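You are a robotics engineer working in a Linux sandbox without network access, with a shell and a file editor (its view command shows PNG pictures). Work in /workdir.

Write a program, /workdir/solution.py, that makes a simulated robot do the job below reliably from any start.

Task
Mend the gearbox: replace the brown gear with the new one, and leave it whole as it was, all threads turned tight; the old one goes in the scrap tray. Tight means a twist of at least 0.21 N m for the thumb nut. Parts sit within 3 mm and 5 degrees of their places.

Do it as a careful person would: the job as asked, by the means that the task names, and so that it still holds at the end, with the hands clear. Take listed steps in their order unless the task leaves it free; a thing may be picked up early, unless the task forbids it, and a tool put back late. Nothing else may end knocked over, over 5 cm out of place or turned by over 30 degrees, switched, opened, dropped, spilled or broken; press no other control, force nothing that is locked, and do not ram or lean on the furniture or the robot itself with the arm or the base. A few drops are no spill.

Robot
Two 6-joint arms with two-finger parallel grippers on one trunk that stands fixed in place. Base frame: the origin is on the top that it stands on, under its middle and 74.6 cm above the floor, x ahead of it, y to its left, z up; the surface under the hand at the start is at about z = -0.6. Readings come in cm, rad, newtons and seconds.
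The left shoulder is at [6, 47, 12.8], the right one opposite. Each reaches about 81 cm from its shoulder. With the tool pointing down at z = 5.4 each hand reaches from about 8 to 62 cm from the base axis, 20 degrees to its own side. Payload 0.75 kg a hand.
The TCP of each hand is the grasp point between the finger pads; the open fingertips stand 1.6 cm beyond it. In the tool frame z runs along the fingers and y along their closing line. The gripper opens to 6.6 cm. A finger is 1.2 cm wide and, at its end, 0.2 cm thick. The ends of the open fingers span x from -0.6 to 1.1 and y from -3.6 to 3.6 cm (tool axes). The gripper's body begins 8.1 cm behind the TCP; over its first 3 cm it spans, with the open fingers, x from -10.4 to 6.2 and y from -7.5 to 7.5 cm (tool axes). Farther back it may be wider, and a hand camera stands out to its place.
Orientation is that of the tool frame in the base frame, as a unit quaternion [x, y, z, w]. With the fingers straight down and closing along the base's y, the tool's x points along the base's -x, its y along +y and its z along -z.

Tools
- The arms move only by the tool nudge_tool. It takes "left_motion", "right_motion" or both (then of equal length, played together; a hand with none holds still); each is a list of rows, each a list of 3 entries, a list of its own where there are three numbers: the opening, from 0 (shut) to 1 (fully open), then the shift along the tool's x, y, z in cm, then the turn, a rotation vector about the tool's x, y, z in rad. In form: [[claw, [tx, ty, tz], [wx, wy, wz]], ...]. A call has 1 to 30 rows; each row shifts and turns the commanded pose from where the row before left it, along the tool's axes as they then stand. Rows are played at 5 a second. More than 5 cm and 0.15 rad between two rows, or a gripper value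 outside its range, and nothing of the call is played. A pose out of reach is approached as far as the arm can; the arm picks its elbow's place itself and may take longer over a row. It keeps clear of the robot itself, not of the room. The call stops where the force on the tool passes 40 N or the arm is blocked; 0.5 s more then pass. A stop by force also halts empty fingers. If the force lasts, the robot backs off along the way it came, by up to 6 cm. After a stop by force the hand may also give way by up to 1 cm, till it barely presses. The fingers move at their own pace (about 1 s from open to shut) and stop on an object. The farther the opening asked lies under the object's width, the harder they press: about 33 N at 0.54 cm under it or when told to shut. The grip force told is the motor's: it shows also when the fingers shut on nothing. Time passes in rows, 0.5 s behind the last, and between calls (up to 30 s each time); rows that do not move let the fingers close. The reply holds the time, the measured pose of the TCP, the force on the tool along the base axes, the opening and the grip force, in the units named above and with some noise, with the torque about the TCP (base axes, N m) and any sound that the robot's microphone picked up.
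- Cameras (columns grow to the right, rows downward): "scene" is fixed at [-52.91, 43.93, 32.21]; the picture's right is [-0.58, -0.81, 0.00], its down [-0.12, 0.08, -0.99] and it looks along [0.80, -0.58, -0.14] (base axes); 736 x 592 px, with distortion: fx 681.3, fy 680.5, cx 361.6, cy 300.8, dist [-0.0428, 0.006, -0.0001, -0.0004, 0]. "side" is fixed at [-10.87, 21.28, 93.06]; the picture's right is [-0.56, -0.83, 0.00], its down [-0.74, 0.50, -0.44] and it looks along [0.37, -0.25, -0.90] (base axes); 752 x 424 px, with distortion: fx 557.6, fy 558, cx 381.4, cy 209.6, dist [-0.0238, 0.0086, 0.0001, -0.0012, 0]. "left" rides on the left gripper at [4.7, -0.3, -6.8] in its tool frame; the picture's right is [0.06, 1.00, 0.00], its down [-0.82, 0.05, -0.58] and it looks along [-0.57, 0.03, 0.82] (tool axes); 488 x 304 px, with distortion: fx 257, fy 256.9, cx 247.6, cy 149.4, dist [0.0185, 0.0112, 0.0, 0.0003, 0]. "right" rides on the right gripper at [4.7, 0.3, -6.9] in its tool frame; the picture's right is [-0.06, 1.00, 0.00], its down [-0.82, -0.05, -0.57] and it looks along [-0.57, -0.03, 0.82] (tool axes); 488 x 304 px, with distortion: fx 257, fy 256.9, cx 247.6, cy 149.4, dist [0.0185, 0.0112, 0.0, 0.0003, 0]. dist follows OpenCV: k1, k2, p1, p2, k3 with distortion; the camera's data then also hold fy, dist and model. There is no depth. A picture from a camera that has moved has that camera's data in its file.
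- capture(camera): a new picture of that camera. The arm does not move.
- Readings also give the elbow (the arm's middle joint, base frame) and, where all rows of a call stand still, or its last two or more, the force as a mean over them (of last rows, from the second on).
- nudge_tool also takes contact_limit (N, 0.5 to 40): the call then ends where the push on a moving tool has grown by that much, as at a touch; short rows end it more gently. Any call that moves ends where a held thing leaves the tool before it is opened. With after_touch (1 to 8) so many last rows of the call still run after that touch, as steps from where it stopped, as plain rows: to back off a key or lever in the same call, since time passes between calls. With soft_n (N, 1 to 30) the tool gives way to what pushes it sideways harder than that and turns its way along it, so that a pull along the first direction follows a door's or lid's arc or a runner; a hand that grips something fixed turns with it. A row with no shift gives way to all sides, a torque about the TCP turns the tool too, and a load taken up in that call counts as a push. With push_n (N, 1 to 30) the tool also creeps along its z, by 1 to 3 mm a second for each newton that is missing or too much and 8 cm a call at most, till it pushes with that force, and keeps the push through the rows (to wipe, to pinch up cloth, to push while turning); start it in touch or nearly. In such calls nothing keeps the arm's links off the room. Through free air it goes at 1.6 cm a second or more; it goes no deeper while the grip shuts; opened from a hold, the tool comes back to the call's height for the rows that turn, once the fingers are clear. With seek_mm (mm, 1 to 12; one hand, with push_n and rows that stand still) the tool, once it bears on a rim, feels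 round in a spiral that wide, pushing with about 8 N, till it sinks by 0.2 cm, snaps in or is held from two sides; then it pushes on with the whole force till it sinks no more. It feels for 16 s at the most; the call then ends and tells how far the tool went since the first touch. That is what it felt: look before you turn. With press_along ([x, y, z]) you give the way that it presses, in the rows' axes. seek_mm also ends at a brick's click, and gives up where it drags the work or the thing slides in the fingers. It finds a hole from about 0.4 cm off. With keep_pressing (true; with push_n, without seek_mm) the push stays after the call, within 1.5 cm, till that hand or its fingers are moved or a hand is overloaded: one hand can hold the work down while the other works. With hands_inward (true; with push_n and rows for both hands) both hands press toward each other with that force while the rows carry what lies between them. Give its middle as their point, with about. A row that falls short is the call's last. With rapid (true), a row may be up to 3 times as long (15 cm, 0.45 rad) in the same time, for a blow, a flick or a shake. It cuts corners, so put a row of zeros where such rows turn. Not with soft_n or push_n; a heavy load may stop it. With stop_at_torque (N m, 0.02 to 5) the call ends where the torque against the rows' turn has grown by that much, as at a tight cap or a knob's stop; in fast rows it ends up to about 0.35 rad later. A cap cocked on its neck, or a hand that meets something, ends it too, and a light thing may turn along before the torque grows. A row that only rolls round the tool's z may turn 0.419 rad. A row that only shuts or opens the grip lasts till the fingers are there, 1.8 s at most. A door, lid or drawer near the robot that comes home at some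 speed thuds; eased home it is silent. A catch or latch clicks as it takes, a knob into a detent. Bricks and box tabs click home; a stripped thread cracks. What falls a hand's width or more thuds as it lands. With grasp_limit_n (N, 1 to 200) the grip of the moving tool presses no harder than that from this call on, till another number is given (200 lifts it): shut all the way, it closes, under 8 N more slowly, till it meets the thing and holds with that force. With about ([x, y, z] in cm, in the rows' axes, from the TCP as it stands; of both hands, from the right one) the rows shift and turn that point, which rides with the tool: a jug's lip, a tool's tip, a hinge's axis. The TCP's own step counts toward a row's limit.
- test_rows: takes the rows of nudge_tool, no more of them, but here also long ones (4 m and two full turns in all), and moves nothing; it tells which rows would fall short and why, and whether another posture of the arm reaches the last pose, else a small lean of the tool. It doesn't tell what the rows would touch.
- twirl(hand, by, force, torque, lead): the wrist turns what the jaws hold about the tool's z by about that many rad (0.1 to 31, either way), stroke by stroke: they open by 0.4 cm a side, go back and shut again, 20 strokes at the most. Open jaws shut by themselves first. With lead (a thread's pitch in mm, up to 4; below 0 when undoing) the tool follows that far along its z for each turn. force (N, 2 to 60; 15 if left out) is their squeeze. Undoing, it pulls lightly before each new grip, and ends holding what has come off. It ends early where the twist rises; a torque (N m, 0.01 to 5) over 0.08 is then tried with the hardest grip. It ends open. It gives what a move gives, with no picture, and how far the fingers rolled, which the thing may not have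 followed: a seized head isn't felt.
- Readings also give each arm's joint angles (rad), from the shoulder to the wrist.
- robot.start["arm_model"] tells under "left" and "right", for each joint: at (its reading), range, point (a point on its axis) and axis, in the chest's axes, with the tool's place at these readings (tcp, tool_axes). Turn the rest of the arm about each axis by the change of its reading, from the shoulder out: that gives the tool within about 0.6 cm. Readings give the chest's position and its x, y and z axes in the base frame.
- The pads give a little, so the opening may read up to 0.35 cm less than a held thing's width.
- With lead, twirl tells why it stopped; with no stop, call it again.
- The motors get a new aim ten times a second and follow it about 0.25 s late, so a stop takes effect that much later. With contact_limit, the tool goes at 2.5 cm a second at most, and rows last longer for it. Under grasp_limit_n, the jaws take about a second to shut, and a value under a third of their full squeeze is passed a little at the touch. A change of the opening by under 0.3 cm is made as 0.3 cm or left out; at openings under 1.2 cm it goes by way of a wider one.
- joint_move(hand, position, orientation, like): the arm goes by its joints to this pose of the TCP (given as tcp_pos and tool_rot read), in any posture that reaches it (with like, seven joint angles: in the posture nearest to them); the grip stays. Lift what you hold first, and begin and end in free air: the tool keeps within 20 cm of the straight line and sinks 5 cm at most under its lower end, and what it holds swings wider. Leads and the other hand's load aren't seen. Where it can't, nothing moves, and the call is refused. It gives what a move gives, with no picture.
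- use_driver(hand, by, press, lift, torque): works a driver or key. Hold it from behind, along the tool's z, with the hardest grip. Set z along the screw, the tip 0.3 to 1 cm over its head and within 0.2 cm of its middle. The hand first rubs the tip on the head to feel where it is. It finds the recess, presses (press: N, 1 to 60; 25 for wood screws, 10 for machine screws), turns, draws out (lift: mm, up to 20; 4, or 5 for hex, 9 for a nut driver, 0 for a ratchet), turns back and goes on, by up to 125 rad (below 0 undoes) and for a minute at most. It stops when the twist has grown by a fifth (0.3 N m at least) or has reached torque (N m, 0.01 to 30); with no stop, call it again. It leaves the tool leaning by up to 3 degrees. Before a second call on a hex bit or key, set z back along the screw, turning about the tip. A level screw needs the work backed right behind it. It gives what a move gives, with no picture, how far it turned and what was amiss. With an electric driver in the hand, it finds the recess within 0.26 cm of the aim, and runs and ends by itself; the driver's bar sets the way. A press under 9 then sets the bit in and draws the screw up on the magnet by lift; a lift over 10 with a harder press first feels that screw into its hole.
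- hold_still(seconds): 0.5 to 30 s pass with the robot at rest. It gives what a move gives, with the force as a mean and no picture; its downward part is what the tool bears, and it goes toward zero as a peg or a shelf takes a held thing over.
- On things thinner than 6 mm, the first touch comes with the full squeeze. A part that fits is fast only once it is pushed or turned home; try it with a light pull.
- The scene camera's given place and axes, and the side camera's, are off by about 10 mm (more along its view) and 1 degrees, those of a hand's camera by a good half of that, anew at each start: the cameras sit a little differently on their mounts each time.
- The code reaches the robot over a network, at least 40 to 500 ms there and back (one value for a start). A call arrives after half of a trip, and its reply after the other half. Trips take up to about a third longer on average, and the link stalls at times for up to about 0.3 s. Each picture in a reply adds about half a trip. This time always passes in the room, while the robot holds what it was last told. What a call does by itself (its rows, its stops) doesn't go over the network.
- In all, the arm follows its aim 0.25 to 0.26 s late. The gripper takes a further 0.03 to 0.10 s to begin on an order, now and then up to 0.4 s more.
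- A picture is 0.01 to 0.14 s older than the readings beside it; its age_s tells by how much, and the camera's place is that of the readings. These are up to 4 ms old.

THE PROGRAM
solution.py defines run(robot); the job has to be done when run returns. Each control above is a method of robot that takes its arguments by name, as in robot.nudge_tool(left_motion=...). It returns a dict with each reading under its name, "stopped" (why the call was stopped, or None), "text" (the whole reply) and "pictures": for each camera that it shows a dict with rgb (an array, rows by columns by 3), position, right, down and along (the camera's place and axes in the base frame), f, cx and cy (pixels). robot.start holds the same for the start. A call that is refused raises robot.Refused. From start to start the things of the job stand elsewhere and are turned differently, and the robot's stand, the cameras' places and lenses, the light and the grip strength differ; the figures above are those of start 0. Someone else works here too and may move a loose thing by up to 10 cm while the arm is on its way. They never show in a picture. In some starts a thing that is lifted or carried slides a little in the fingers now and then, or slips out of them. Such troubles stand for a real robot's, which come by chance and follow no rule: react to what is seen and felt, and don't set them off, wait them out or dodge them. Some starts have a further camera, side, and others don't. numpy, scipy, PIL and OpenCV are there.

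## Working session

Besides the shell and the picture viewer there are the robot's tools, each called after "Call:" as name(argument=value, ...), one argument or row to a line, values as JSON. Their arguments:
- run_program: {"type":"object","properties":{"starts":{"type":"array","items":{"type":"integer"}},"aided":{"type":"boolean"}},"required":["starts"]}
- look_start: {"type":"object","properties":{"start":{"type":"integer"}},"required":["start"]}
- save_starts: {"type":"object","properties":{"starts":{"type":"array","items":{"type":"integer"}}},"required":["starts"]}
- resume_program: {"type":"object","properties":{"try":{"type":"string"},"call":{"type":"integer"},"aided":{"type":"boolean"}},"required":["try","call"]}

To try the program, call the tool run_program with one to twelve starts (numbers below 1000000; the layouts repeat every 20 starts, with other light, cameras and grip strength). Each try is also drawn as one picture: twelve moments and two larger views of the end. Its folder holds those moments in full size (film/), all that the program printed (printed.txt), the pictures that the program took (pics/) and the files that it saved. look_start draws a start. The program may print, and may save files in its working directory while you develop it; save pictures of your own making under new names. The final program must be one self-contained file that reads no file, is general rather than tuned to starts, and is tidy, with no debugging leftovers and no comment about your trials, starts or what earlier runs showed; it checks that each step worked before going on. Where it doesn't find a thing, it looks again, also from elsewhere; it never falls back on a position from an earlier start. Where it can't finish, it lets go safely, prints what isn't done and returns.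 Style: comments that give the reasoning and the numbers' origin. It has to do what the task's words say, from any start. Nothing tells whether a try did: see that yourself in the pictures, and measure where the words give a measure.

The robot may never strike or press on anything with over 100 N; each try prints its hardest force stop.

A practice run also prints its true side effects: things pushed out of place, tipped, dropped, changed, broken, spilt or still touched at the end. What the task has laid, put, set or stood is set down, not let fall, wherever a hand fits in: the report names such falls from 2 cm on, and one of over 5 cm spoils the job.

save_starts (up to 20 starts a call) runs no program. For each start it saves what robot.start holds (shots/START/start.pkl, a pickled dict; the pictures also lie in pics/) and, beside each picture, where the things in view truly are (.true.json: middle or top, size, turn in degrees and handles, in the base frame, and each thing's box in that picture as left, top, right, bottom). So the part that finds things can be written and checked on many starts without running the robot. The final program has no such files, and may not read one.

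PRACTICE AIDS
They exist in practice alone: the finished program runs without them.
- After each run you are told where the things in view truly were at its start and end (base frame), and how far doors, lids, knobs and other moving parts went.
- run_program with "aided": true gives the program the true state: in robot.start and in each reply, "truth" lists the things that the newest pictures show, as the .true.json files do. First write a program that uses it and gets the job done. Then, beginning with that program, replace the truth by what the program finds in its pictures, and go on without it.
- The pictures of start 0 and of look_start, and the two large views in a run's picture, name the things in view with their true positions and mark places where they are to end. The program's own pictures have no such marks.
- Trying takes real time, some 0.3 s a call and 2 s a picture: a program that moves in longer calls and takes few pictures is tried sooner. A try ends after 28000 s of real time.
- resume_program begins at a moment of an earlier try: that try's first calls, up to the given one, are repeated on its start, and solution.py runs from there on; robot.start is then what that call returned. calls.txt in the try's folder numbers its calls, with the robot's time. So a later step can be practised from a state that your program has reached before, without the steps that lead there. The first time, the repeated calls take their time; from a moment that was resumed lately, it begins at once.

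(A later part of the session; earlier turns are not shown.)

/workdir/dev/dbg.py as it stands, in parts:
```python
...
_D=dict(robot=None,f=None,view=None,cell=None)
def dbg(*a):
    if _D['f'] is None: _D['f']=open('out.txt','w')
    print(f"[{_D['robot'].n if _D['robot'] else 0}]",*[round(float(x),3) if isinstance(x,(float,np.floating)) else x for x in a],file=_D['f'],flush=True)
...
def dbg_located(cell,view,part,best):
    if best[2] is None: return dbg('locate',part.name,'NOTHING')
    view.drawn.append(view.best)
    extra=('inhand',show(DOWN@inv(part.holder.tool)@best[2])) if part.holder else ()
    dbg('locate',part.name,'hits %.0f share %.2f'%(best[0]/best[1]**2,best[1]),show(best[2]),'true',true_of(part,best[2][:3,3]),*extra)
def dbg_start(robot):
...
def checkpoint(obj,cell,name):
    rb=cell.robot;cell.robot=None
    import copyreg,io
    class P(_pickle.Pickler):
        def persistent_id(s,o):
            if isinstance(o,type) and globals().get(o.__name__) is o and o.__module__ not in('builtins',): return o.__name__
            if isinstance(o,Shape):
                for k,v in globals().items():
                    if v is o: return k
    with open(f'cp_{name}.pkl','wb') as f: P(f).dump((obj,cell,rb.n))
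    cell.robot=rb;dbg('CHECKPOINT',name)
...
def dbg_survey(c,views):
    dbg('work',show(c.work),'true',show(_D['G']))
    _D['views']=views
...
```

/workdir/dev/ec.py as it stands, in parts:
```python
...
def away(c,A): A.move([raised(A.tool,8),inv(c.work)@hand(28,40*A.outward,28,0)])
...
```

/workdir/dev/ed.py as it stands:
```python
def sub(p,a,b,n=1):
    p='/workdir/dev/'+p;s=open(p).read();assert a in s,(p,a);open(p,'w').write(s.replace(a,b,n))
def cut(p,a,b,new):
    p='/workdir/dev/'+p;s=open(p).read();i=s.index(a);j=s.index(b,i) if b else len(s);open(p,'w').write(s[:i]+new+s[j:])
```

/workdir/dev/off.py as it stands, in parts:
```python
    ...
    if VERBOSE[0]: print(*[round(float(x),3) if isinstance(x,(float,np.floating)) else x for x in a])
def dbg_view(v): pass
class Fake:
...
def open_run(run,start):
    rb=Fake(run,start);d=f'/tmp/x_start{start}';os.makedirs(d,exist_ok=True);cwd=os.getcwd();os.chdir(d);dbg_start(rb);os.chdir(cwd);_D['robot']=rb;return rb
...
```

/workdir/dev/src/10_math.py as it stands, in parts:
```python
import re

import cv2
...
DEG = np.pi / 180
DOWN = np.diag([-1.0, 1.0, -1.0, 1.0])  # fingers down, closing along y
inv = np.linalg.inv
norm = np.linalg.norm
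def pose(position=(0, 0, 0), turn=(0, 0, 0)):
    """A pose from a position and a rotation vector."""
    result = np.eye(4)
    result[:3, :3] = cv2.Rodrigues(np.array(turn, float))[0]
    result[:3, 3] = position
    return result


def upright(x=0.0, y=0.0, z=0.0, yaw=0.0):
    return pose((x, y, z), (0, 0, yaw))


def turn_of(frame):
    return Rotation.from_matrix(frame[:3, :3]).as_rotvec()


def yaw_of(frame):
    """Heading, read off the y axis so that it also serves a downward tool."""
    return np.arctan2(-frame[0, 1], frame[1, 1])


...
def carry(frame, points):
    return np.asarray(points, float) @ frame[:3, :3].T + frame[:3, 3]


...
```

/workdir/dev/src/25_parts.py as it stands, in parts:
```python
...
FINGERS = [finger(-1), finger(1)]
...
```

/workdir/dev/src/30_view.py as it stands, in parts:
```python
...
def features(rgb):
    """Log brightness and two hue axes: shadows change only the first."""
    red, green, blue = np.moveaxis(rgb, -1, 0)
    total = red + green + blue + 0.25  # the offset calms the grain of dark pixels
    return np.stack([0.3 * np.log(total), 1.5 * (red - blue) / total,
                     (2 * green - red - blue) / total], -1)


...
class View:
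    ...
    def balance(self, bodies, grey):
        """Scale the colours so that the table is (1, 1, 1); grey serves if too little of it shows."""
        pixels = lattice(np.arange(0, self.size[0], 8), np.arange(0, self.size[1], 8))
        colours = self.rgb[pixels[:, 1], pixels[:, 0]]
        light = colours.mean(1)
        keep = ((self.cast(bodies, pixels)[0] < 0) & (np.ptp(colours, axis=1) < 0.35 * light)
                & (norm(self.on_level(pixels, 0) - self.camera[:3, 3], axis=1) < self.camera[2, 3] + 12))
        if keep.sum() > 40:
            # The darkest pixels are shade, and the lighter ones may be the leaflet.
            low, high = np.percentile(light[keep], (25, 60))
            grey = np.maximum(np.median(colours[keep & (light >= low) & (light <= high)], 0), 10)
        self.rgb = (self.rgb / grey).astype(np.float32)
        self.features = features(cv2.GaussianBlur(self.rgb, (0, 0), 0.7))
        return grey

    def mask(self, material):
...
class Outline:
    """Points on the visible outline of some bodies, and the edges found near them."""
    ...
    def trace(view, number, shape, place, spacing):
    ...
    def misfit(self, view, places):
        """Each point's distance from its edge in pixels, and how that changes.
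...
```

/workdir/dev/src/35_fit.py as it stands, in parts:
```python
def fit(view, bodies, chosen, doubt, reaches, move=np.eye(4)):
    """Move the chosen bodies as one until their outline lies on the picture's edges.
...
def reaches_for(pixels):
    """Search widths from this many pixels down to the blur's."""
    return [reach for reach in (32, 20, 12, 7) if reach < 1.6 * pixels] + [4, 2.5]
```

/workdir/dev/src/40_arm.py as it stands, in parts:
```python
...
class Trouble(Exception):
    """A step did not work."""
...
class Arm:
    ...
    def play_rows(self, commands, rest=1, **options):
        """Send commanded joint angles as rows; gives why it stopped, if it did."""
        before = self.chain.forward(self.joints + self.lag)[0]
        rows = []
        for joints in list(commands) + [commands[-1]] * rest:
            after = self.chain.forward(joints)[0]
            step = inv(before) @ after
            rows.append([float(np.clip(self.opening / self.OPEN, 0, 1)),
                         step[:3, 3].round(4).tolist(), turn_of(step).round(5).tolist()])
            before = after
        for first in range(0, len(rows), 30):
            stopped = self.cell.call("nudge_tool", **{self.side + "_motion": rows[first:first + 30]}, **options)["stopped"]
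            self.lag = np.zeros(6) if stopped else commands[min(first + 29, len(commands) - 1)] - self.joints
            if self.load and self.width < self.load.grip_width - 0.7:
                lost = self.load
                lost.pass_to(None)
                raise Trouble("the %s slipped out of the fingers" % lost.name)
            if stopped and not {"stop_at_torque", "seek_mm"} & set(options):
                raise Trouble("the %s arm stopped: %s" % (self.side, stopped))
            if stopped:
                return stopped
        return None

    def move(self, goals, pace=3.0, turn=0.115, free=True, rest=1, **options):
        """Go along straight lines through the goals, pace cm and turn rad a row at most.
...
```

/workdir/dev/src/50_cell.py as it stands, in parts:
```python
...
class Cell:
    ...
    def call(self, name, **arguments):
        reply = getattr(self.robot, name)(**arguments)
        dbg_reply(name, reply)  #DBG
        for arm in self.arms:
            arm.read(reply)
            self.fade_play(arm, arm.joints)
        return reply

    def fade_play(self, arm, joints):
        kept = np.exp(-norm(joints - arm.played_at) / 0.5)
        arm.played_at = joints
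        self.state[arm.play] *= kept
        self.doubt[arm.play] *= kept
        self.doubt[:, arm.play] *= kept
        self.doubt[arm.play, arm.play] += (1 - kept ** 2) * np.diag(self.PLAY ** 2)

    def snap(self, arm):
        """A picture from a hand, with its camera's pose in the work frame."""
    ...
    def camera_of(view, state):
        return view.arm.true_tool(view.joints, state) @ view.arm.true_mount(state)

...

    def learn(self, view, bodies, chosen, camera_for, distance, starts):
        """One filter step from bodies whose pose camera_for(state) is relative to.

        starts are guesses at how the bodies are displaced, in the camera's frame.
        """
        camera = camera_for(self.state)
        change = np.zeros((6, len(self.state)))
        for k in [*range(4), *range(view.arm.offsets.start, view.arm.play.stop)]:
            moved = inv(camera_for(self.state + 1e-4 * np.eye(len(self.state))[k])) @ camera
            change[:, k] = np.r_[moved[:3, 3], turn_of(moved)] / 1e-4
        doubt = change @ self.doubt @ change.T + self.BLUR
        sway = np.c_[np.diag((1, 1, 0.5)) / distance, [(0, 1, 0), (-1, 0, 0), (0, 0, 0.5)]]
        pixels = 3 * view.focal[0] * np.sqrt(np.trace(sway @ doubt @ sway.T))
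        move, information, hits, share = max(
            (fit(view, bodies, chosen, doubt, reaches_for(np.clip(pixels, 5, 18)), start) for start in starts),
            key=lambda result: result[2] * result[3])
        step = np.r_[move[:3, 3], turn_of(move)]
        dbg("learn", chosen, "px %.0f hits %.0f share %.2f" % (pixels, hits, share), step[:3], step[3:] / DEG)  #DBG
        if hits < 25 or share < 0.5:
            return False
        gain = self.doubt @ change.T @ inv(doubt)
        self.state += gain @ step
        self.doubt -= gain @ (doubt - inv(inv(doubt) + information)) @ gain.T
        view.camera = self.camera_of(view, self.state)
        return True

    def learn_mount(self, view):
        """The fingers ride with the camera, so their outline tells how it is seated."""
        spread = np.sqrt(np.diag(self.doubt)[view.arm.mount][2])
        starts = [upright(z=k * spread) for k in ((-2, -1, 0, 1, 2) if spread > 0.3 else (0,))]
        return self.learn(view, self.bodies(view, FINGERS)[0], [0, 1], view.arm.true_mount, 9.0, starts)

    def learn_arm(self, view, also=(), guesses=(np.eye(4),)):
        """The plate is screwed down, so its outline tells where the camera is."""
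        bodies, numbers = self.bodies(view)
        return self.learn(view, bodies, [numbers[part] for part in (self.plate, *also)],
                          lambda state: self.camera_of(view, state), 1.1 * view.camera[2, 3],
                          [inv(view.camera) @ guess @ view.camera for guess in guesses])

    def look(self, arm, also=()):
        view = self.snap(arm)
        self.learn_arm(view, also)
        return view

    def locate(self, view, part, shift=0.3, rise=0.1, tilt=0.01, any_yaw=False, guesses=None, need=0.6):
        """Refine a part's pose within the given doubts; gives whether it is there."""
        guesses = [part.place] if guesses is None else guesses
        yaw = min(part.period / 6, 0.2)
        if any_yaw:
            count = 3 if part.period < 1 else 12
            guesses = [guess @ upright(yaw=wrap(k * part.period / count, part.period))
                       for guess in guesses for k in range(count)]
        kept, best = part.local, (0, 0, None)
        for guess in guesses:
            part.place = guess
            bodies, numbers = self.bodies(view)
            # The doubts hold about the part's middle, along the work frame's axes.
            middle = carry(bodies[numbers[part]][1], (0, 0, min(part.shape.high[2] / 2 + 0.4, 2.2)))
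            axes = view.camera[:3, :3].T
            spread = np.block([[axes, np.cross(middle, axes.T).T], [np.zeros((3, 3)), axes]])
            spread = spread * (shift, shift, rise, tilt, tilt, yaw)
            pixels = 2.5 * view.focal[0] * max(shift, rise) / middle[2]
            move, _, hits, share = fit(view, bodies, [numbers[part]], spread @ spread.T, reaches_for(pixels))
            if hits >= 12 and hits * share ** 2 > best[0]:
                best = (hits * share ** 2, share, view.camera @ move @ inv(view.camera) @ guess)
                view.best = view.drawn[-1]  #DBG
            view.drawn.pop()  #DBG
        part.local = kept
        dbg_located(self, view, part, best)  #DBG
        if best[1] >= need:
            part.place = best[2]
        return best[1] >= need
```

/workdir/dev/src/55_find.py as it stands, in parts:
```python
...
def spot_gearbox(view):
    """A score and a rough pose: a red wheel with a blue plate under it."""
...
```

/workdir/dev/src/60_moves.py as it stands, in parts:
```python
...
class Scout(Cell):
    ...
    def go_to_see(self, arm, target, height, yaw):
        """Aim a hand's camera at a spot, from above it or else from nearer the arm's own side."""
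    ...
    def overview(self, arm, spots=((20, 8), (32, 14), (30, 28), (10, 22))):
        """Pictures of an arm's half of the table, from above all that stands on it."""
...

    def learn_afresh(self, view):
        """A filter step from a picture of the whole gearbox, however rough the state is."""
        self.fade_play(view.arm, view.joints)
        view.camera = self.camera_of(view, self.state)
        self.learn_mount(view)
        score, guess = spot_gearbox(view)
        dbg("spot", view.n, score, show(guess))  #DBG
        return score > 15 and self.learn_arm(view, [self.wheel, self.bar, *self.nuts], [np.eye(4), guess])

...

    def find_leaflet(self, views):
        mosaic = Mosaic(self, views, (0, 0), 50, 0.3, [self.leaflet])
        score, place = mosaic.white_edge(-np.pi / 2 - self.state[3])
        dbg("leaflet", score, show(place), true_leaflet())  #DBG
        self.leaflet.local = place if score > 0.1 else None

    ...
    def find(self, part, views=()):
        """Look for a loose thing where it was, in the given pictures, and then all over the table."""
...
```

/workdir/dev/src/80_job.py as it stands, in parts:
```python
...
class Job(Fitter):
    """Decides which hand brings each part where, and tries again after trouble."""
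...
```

View /workdir/v/s.png

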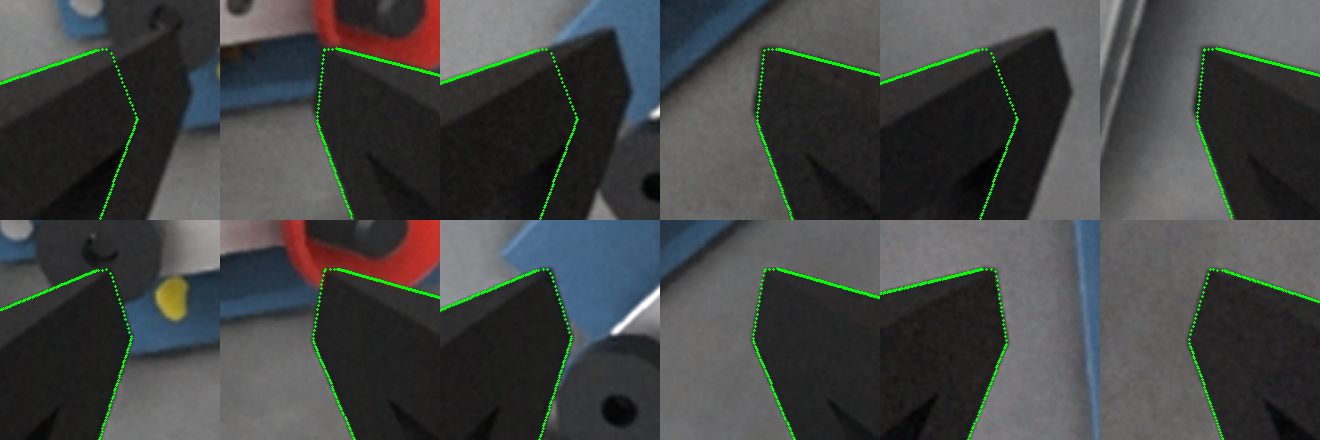

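```bash
cd /workdir/dev && python3 - <<'E'
from ed import *
sub('src/10_math.py','import re\n','import copy\n')
cut('src/50_cell.py','    def learn(self','    def look(self','''    def learn(self, view, bodies, chosen, camera_for, distance, starts):
        """One filter step from bodies whose pose camera_for(state) is relative to.

        starts are guesses at how the bodies are displaced, in the camera's frame.
        Gives the share of their outline that met an edge, or 0 if it was too little.
        """
        camera, own = camera_for(self.state), slice(view.arm.offsets.start, view.arm.play.stop)
        change = np.zeros((6, len(self.state)))
        for k in np.r_[:4, own]:
            moved = inv(camera_for(self.state + 1e-4 * np.eye(len(self.state))[k])) @ camera
            change[:, k] = np.r_[moved[:3, 3], turn_of(moved)] / 1e-4
        sway = np.c_[np.diag((1, 1, 0.5)) / distance, [(0, 1, 0), (-1, 0, 0), (0, 0, 0.5)]]

        def match(state_doubt):
            doubt = change @ state_doubt @ change.T + self.BLUR
            pixels = 3 * view.focal[0] * np.sqrt(np.trace(sway @ doubt @ sway.T))
            fits = [fit(view, bodies, chosen, doubt, reaches_for(np.clip(pixels, 5, 18)), start) for start in starts]
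            return max(fits, key=lambda result: result.merit), state_doubt, doubt

        best, state_doubt, doubt = match(self.doubt)
        if best.share < 0.9:
            # An edge that is missed may lie beyond the search, if the filter is too sure.
            humbler = self.doubt.copy()
            humbler[view.arm.play, view.arm.play] += np.diag(self.SURPRISE ** 2)
            second = match(humbler)
            if second[0].hits > best.hits + 12 and second[0].share > best.share + 0.1:
                dbg("SURPRISE", best.hits, best.share)  #DBG
                best, state_doubt, doubt = second
        step = np.r_[best.move[:3, 3], turn_of(best.move)]
        dbg("learn", chosen, "hits %.0f share %.2f" % (best.hits, best.share), step[:3], step[3:] / DEG)  #DBG
        if best.hits < 25 or best.share < 0.6:
            return 0
        view.__dict__.setdefault("drawn", []).append(best.outline)  #DBG
        gain = state_doubt @ change.T @ inv(doubt)
        self.state += gain @ step
        self.doubt = state_doubt - gain @ (doubt - inv(inv(doubt) + best.information)) @ gain.T
        view.camera = self.camera_of(view, self.state)
        return best.share

    def learn_mount(self, arm, views):
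        """The fingers ride with the camera, so their outline tells how it is seated.

        In the mean of several pictures they alone stay sharp.
        """
        views = [view for view in views if view.arm is arm]
        view = copy.copy(views[0])
        view.show(np.mean([view.rgb for view in views], 0))
        starts = [upright(z=depth) for depth in np.arange(-3, 3.1, 0.5)]
        return self.learn(view, self.bodies(view, FINGERS)[0][:2], [0, 1], arm.true_mount, 9.0, starts)

    def learn_arm(self, view, also=(), guesses=(np.eye(4),)):
        """The plate is screwed down, so its outline tells where the camera is."""
        bodies, numbers = self.bodies(view)
        return self.learn(view, bodies, [numbers[part] for part in (self.plate, *also)],
                          lambda state: self.camera_of(view, state), 1.1 * view.camera[2, 3],
                          [inv(view.camera) @ guess @ view.camera for guess in guesses])

''')
sub('src/50_cell.py','''    BLUR =''','''    SURPRISE = np.array([0.4, 0.4, 0.2, 0.01, 0.01, 0.01])  # and what it may, at its worst
    BLUR =''')
cut('src/50_cell.py','            move, _, hits, share = fit','        part.local = kept','''            result = fit(view, bodies, [numbers[part]], spread @ spread.T, reaches_for(pixels))
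            if result.hits >= 12 and result.merit > best[0]:
                best = (result.merit, result.share, view.camera @ result.move @ inv(view.camera) @ guess)
                view.best = result.outline  #DBG
''')
sub('dbg.py','view.drawn.append(view.best)',"view.__dict__.setdefault('drawn',[]).append(view.best)")
sub('dbg.py','best[0]/best[1]**2','best[0]/best[1]**3')
sub('src/30_view.py','''        self.rgb = (self.rgb / grey).astype(np.float32)
        self.features = features(cv2.GaussianBlur(self.rgb, (0, 0), 0.7))
        return grey
''','''        self.show(self.rgb / grey)
        return grey

    def show(self, rgb):
        self.rgb = rgb.astype(np.float32)
        self.features = features(cv2.GaussianBlur(self.rgb, (0, 0), 0.7))
''')
open('src/35_fit.py','w').write('''class Fit:
    """The move that lays some bodies' outline on a picture's edges.

    information is what the edges tell about that move, hits the number of outline
    points that met an edge, and share their part of all that should have.
    """

    def __init__(self, view, bodies, chosen, doubt, pixels, move=np.eye(4)):
        """doubt is the move's covariance, in the camera's frame; the search begins pixels wide."""
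        prior, self.move = inv(doubt), move

        def places():
            return [self.move @ place if k in chosen else place for k, (_, place) in enumerate(bodies)]

        for reach in [reach for reach in (32, 20, 12, 7) if reach < 1.6 * pixels] + [4, 2.5]:
            outline = Outline(view, [(body[0], place) for body, place in zip(bodies, places())], chosen, reach)
            for round_ in range(5):
                error, change = outline.misfit(view, places())
                # Single points are good to 0.3 px, but neighbours share their errors.
                weights = outline.weights / (1 + (error / max(reach / (1 + round_), 0.8)) ** 2) ** 2
                weighed = change.T * weights / max(reach / 4, 0.7) ** 2
                self.information = weighed @ change
                step = np.linalg.solve(self.information + prior, weighed @ error - prior @ self.step)
                self.move = pose(step[:3], step[3:]) @ self.move
        met = outline.weights * (abs(outline.misfit(view, places())[0]) < 0.9)
        self.hits, self.share = met.sum(), met.sum() / max(len(met), 1)
        self.merit = self.hits * self.share ** 3
        self.outline = outline  #DBG

    @property
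    def step(self):
        return np.r_[self.move[:3, 3], turn_of(self.move)]
''')
sub('src/50_cell.py','fit(view, bodies, chosen, doubt, reaches_for(np.clip(pixels, 5, 18)), start)','Fit(view, bodies, chosen, doubt, np.clip(pixels, 5, 18), start)')
sub('src/50_cell.py','result = fit(view, bodies, [numbers[part]], spread @ spread.T, reaches_for(pixels))','result = Fit(view, bodies, [numbers[part]], spread @ spread.T, pixels)')
sub('src/50_cell.py','''        step = np.r_[best.move[:3, 3], turn_of(best.move)]
''','')
sub('src/50_cell.py','step[:3], step[3:] / DEG)','best.step[:3], best.step[3:] / DEG)')
sub('src/50_cell.py','gain @ step','gain @ best.step')
cut('src/60_moves.py','    def learn_afresh','    def find_leaflet','''    def learn_afresh(self, view, taught):
        """A filter step from a picture of the whole gearbox, however rough the state is."""
        self.fade_play(view.arm, view.joints)
        view.camera = self.camera_of(view, self.state)
        score, guess = (np.inf, np.eye(4)) if view.arm in taught else spot_gearbox(view)
        dbg("spot", view.n, score, show(guess))  #DBG
        if score > 30 and self.learn_arm(view, [self.wheel, self.bar, *self.nuts], [np.eye(4), guess]):
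            taught.append(view.arm)

    def learn_mounts(self, views):
        """Begin the filter anew, from the cameras' seats."""
        self.doubt = self.FIRST_DOUBT.copy()
        for arm in self.arms:
            self.state[arm.mount] = 0
            if not self.learn_mount(arm, views):
                raise Trouble("the %s camera does not show its fingers" % arm.side)
        for view in views:
            view.camera = self.camera_of(view, self.state)

    def find_gearbox(self):
        views = []
        for spots in (((20, 8), (32, 14), (30, 28), (10, 22)), ((12, 10), (27, 12), (20, 22))):
            for arm in self.arms:
                views += self.overview(arm, spots)
            self.learn_mounts(views)
            spotted = sorted(((*spot_gearbox(view), view) for view in views), key=lambda item: -item[0])
            score, guess, _ = spotted[0]
            if score > 30:
                self.state[:4] = *guess[:2, 3], -0.5, yaw_of(guess)
                self.parts = [self.plate, self.wheel, *self.nuts, self.bar, self.old, self.new,
                              self.pinion, self.large, self.tray, self.leaflet]
                return [view for _, _, view in spotted]
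        raise Trouble("the gearbox is not in sight")

    def survey(self):
        """Find the gearbox, learn the arms' errors from it, then find the other things."""
        for arm in self.arms:  # back and up leads away from the leaflet's face
            arm.move([upright(21, y, self.HIGH) @ DOWN for y in (arm.reading[1, 3], 37 * arm.outward)])
            self.away.add(arm)
        wide, close, taught = self.find_gearbox(), [], []
        for view in wide:
            self.learn_afresh(view, taught)
        self.find_leaflet(wide)
        # Views at unlike headings tell the wrist's errors from the camera's.
        for arm in self.arms[::-1]:
            end = np.sign(carry(inv(self.work), arm.chain.points[0])[0])
            for x, height, heading in ((2, 19, 0), (5, 15, -90), (5, 15, 60)):
                if self.go_to_see(arm, (x * end, 0), height, heading * arm.outward * DEG - self.state[3]):
                    close.append(self.snap(arm))
                    self.learn_afresh(close[-1], taught)
        # The first steps were linearised far from the truth, so weigh all pictures anew.
        views, taught = close + wide, []
        self.learn_mounts(views)
        for view in views:
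            self.learn_afresh(view, taught)
        if min(taught.count(arm) for arm in self.arms) < 2:
            raise Trouble("the gearbox does not look as expected")
        for arm in self.arms:
            self.fade_play(arm, arm.joints)
        self.find_leaflet(views)
        dbg_survey(self, views)  #DBG
        for part in (self.new, self.tray):
            self.find(part, views)

''')
E
cat > m6.py <<'E'
from off import *
from off import _D
import off,time
for run,s in [(29,0),(29,1),(29,3),(29,4),(29,5),(29,6),(17,2)]:
    rb=open_run(run,s);c=Job(rb);L=[]
    off.dbg=lambda *a:L.append(a)
    c.find=lambda *a:None;c.go=lambda *a:(c.call('nudge_tool'),) and [c.call('nudge_tool') for _ in iter(lambda:rb.log[rb.n+1][0]=='nudge_tool',False)]
    t=time.time();c.survey()
    print(s,'%.0fs'%(time.time()-t),'work',show(c.work)[:4]-show(_D['G'])[:4],[a[2][5:] for a in L if a[0]=='learn' and a[1]==[0,1]],[a for a in L if a[0]=='SURPRISE'])
    print('   ',' '.join(a[2][5:].replace(' share 0','')+'/%.2f'%norm(a[3]) for a in L[-30:] if a[0]=='learn' and a[1]!=[0,1]))
    for A in c.arms:
        x=c.state
        print('  ',A.side[0],'off',A.coupling@x[A.offsets]/DEG,'mount',x[A.mount][:3],x[A.mount][3:]/DEG)
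E
python3 m6.py
```

```text
Traceback (most recent call last):
  File "/workdir/dev/m6.py", line 8, in <module>
    t=time.time();c.survey()
                  ~~~~~~~~^^
  File "src", line 1173, in survey
  File "src", line 1137, in learn_afresh
AttributeError: 'View' object has no attribute 'n'
```

```bash
cd /workdir/dev && sed -i 's/^def dbg_view(v): pass/def dbg_view(v): v.n=_D["robot"].n/' off.py && python3 m6.py
```

```text
0 6s work [ 0.16 -0.06  0.14  0.69] ['394 share 0.97', '446 share 1.00', '398 share 0.98', '446 share 1.00'] []
    408.90/0.03 355.90/0.07 364.90/0.06 438.93/0.07 414.92/0.07 403.96/0.04 272.96/0.07 259.93/0.09 215.80/0.11 168.92/0.07 76.96/0.02 37 share 1.00/0.01 74.89/0.15 14.93/0.02
   l off [-1.73 -0.35 -0.16  3.35  1.54  2.01] mount [-0.21  0.14  0.05] [0.1  0.53 0.31]
   r off [ 0.63 -0.31  0.03 -0.15 -2.04 -1.73] mount [-0.07 -0.44  0.35] [ 0.16 -0.31  0.5 ]
1 7s work [-0.42 -0.13 -0.49 -0.15] ['329 share 0.73', '304 share 0.97', '318 share 0.65', '306 share 0.98'] []
    419.95/0.05 387.94/0.09 339.90/0.05 462.92/1.17 410.87/0.54 440.92/0.40 242.88/0.10 187.93/0.06 176.77/0.52 0.00/0.00 0.00/0.00 72.60/0.25 0.00/0.00 0.00/0.00
   l off [-0.98  0.17 -0.08  2.79  1.29  0.44] mount [ 0.02 -0.11  3.18] [-0.09 -0.16  1.37]
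   r off [-1.28 -0.26 -0.03  3.3   1.63 -2.74] mount [-0.5   0.21 -0.84] [ 0.07  0.5  -0.05]
3 5s work [0.38 0.11 0.08 0.51] ['422 share 0.95', '334 share 0.96', '424 share 0.96', '334 share 0.96'] []
    407.96/0.03 351.90/0.04 318.97/0.02 415.98/0.18 420.93/0.07 393.96/0.05 242.95/0.07 168.89/0.05 0.00/0.00 0.00/0.00 186.93/0.12 0.00/0.00 0.00/0.00 55.94/0.13
   l off [ 1.04 -0.24  0.11 -3.96 -0.58 -6.  ] mount [0.39 0.34 0.44] [ 0.35  0.42 -0.2 ]
   r off [ 0.78  0.08  0.32 -2.31 -1.   -2.93] mount [ 0.06  0.25 -0.44] [-0.42 -0.23  0.31]Traceback (most recent call last):
  File "/workdir/dev/m6.py", line 8, in <module>
    t=time.time();c.survey()
                  ~~~~~~~~^^
  File "src", line 1171, in survey
  File "src", line 1156, in find_gearbox
  File "src", line 1147, in learn_mounts
off.Trouble: the right camera does not show its fingers
```

```bash
cd /workdir; wc -l dev/src/*.py; cat dev/src/35_fit.py; cat dev/src/50_cell.py
```

```text
   77 dev/src/10_math.py
  105 dev/src/20_shape.py
  120 dev/src/25_parts.py
  200 dev/src/30_view.py
   32 dev/src/35_fit.py
  216 dev/src/40_arm.py
  178 dev/src/50_cell.py
   94 dev/src/55_find.py
  215 dev/src/60_moves.py
  271 dev/src/70_hands.py
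  205 dev/src/80_job.py
 1713 total
class Fit:
    """The move that lays some bodies' outline on a picture's edges.

    information is what the edges tell about that move, hits the number of outline
    points that met an edge, and share their part of all that should have.
    """

    def __init__(self, view, bodies, chosen, doubt, pixels, move=np.eye(4)):
        """doubt is the move's covariance, in the camera's frame; the search begins pixels wide."""
        prior, self.move = inv(doubt), move

        def places():
            return [self.move @ place if k in chosen else place for k, (_, place) in enumerate(bodies)]

        for reach in [reach for reach in (32, 20, 12, 7) if reach < 1.6 * pixels] + [4, 2.5]:
            outline = Outline(view, [(body[0], place) for body, place in zip(bodies, places())], chosen, reach)
            for round_ in range(5):
                error, change = outline.misfit(view, places())
                # Single points are good to 0.3 px, but neighbours share their errors.
                weights = outline.weights / (1 + (error / max(reach / (1 + round_), 0.8)) ** 2) ** 2
                weighed = change.T * weights / max(reach / 4, 0.7) ** 2
                self.information = weighed @ change
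                step = np.linalg.solve(self.information + prior, weighed @ error - prior @ self.step)
                self.move = pose(step[:3], step[3:]) @ self.move
        met = outline.weights * (abs(outline.misfit(view, places())[0]) < 0.9)
        self.hits, self.share = met.sum(), met.sum() / max(len(met), 1)
        self.merit = self.hits * self.share ** 3
        self.outline = outline  #DBG

    @property
    def step(self):
        return np.r_[self.move[:3, 3], turn_of(self.move)]
# ----------------------------------------------------------------------------
# What is known about the work place
# ----------------------------------------------------------------------------

class Cell:
    """The arms, the parts, and a Kalman filter over the robot's own errors.

    The state holds the gearbox's place (x, y, z, yaw) and, for each arm, its
    joints' zero errors, its sag, its foot, its camera's seat and a rest ("play") that is
    valid only near the present posture. Every picture of the gearbox refines it.
    """

    # The task's figures: degrees at the wrist, millimetres at the fingertips, and
    # for a camera's seat half a degree and some millimetres, more along its view.
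    ARM_DOUBT = np.r_[[0.012] * 3, 0.06, 0.025, 0.06, 0.005, 0.005, [0.3] * 3, 0.35, 0.35, 1.1, [0.01] * 3]
    PLAY = np.array([0.04, 0.04, 0.06, 0.004, 0.004, 0.002])  # what the error model leaves over
    SURPRISE = np.array([0.4, 0.4, 0.2, 0.01, 0.01, 0.01])  # and what it may, at its worst
    BLUR = np.diag(np.r_[[0.015] * 3, [0.001] * 3] ** 2)  # no picture is better than this
    FIRST_DOUBT = np.diag(np.r_[4, 4, 0.7, 0.15, np.tile(np.r_[ARM_DOUBT, PLAY], 2)] ** 2)

    def __init__(self, robot):
        self.robot = robot
        self.state = np.zeros(50)
        self.doubt = self.FIRST_DOUBT.copy()
        self.arms = [Arm(self, "left", 4), Arm(self, "right", 27)]
        turn = 2 * np.pi
        self.wheel = Part("hand wheel", WHEEL, turn, upright(PINION_X, 0, WHEEL_Z), SQUARE_TOP, 1.5, 5.0)
        self.nuts = [Part("thumb nut", NUT, turn / 12, upright(x, 0, NUT_Z), STUD_TOP, 0.45, 2.75)
                     for x in (-STUD_X, STUD_X)]
        self.bar = Part("bridge bar", BAR, turn, upright(0, 0, BAR_Z), SQUARE_TOP, 0.2, 2.55)
        self.old, self.new = (Part(name, shape, turn / GEAR_TEETH, upright(GEAR_X, 0, GEAR_Z), PIN_TOP, 1.4, 2.05)
                              for name, shape in (("brown gear", OLD_GEAR), ("new gear", NEW_GEAR)))
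        self.new.local = None
        self.pinion = Part("pinion", PINION, turn / PINION_TEETH, upright(PINION_X, 0, GEAR_Z))
        self.large = Part("large gear", LARGE_GEAR, turn / LARGE_TEETH, upright(LARGE_X, 0, GEAR_Z))
        self.tray, self.leaflet = Part("scrap tray", TRAY, np.pi), Part("leaflet", LEAFLET, turn)
        self.plate = Part("plate", PLATE, turn, np.eye(4))
        self.parts = []  # filled once the gearbox is found

    @property
    def work(self):
        """The work frame in the robot's base frame."""
        return upright(*self.state[:4])

    def call(self, name, **arguments):
        reply = getattr(self.robot, name)(**arguments)
        dbg_reply(name, reply)  #DBG
        for arm in self.arms:
            arm.read(reply)
            self.fade_play(arm, arm.joints)
        return reply

    def fade_play(self, arm, joints):
        kept = np.exp(-norm(joints - arm.played_at) / 0.5)
        arm.played_at = joints
        self.state[arm.play] *= kept
        self.doubt[arm.play] *= kept
        self.doubt[:, arm.play] *= kept
        self.doubt[arm.play, arm.play] += (1 - kept ** 2) * np.diag(self.PLAY ** 2)

    def snap(self, arm):
        """A picture from a hand, with its camera's pose in the work frame."""
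        view = View(self.robot.capture(camera=arm.side)["pictures"][arm.side])
        mount = inv(arm.reading) @ view.camera
        arm.mounts.append(np.r_[mount[:3, 3], turn_of(mount)])
        view.arm, view.joints, view.width = arm, arm.joints, arm.width
        view.camera = self.camera_of(view, self.state)
        arm.grey = view.balance(self.bodies(view)[0], arm.grey)
        dbg_view(view)  #DBG
        return view

    @staticmethod
    def camera_of(view, state):
        return view.arm.true_tool(view.joints, state) @ view.arm.true_mount(state)

    def bodies(self, view, fingers=FINGER_MASKS, without=()):
        """All that the view should show, in the camera's frame, and each part's number."""
        to_camera, to_tool = inv(view.camera), inv(view.arm.true_mount(self.state))
        parts = [part for part in self.parts if part.local is not None and part not in without]
        bodies = [(shape, to_tool @ upright(y=side * view.width / 2)) for shape, side in zip(fingers, (-1, 1))]
        bodies += [(STAND, to_camera @ inv(self.work))] + [(part.shape, to_camera @ part.place) for part in parts]
        return bodies, {part: 3 + k for k, part in enumerate(parts)}

    def clearance(self, points, without=()):
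        """How far the points are from all that stands on the table."""
        things = [(STAND, inv(self.work))] + [
            (part.shape, part.local) for part in self.parts
            if part.local is not None and not part.holder and part not in without]
        return np.min([shape.distance(carry(inv(place), points)) for shape, place in things], 0)

    def learn(self, view, bodies, chosen, camera_for, distance, starts):
        """One filter step from bodies whose pose camera_for(state) is relative to.

        starts are guesses at how the bodies are displaced, in the camera's frame.
        Gives the share of their outline that met an edge, or 0 if it was too little.
        """
        camera, own = camera_for(self.state), slice(view.arm.offsets.start, view.arm.play.stop)
        change = np.zeros((6, len(self.state)))
        for k in np.r_[:4, own]:
            moved = inv(camera_for(self.state + 1e-4 * np.eye(len(self.state))[k])) @ camera
            change[:, k] = np.r_[moved[:3, 3], turn_of(moved)] / 1e-4
        sway = np.c_[np.diag((1, 1, 0.5)) / distance, [(0, 1, 0), (-1, 0, 0), (0, 0, 0.5)]]

        def match(state_doubt):
            doubt = change @ state_doubt @ change.T + self.BLUR
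            pixels = 3 * view.focal[0] * np.sqrt(np.trace(sway @ doubt @ sway.T))
            fits = [Fit(view, bodies, chosen, doubt, np.clip(pixels, 5, 18), start) for start in starts]
            return max(fits, key=lambda result: result.merit), state_doubt, doubt

        best, state_doubt, doubt = match(self.doubt)
        if best.share < 0.9:
            # An edge that is missed may lie beyond the search, if the filter is too sure.
            humbler = self.doubt.copy()
            humbler[view.arm.play, view.arm.play] += np.diag(self.SURPRISE ** 2)
            second = match(humbler)
            if second[0].hits > best.hits + 12 and second[0].share > best.share + 0.1:
                dbg("SURPRISE", best.hits, best.share)  #DBG
                best, state_doubt, doubt = second
        dbg("learn", chosen, "hits %.0f share %.2f" % (best.hits, best.share), best.step[:3], best.step[3:] / DEG)  #DBG
        if best.hits < 25 or best.share < 0.6:
            return 0
        view.__dict__.setdefault("drawn", []).append(best.outline)  #DBG
        gain = state_doubt @ change.T @ inv(doubt)
        self.state += gain @ best.step
        self.doubt = state_doubt - gain @ (doubt - inv(inv(doubt) + best.information)) @ gain.T
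        view.camera = self.camera_of(view, self.state)
        return best.share

    def learn_mount(self, arm, views):
        """The fingers ride with the camera, so their outline tells how it is seated.

        In the mean of several pictures they alone stay sharp.
        """
        views = [view for view in views if view.arm is arm]
        view = copy.copy(views[0])
        view.show(np.mean([view.rgb for view in views], 0))
        starts = [upright(z=depth) for depth in np.arange(-3, 3.1, 0.5)]
        return self.learn(view, self.bodies(view, FINGERS)[0][:2], [0, 1], arm.true_mount, 9.0, starts)

    def learn_arm(self, view, also=(), guesses=(np.eye(4),)):
        """The plate is screwed down, so its outline tells where the camera is."""
        bodies, numbers = self.bodies(view)
        return self.learn(view, bodies, [numbers[part] for part in (self.plate, *also)],
                          lambda state: self.camera_of(view, state), 1.1 * view.camera[2, 3],
                          [inv(view.camera) @ guess @ view.camera for guess in guesses])

    def look(self, arm, also=()):
        view = self.snap(arm)
        self.learn_arm(view, also)
        return view

    def locate(self, view, part, shift=0.3, rise=0.1, tilt=0.01, any_yaw=False, guesses=None, need=0.6):
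        """Refine a part's pose within the given doubts; gives whether it is there."""
        guesses = [part.place] if guesses is None else guesses
        yaw = min(part.period / 6, 0.2)
        if any_yaw:
            count = 3 if part.period < 1 else 12
            guesses = [guess @ upright(yaw=wrap(k * part.period / count, part.period))
                       for guess in guesses for k in range(count)]
        kept, best = part.local, (0, 0, None)
        for guess in guesses:
            part.place = guess
            bodies, numbers = self.bodies(view)
            # The doubts hold about the part's middle, along the work frame's axes.
            middle = carry(bodies[numbers[part]][1], (0, 0, min(part.shape.high[2] / 2 + 0.4, 2.2)))
            axes = view.camera[:3, :3].T
            spread = np.block([[axes, np.cross(middle, axes.T).T], [np.zeros((3, 3)), axes]])
            spread = spread * (shift, shift, rise, tilt, tilt, yaw)
            pixels = 2.5 * view.focal[0] * max(shift, rise) / middle[2]
            result = Fit(view, bodies, [numbers[part]], spread @ spread.T, pixels)
            if result.hits >= 12 and result.merit > best[0]:
                best = (result.merit, result.share, view.camera @ result.move @ inv(view.camera) @ guess)
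                view.best = result.outline  #DBG
        part.local = kept
        dbg_located(self, view, part, best)  #DBG
        if best[1] >= need:
            part.place = best[2]
        return best[1] >= need
```

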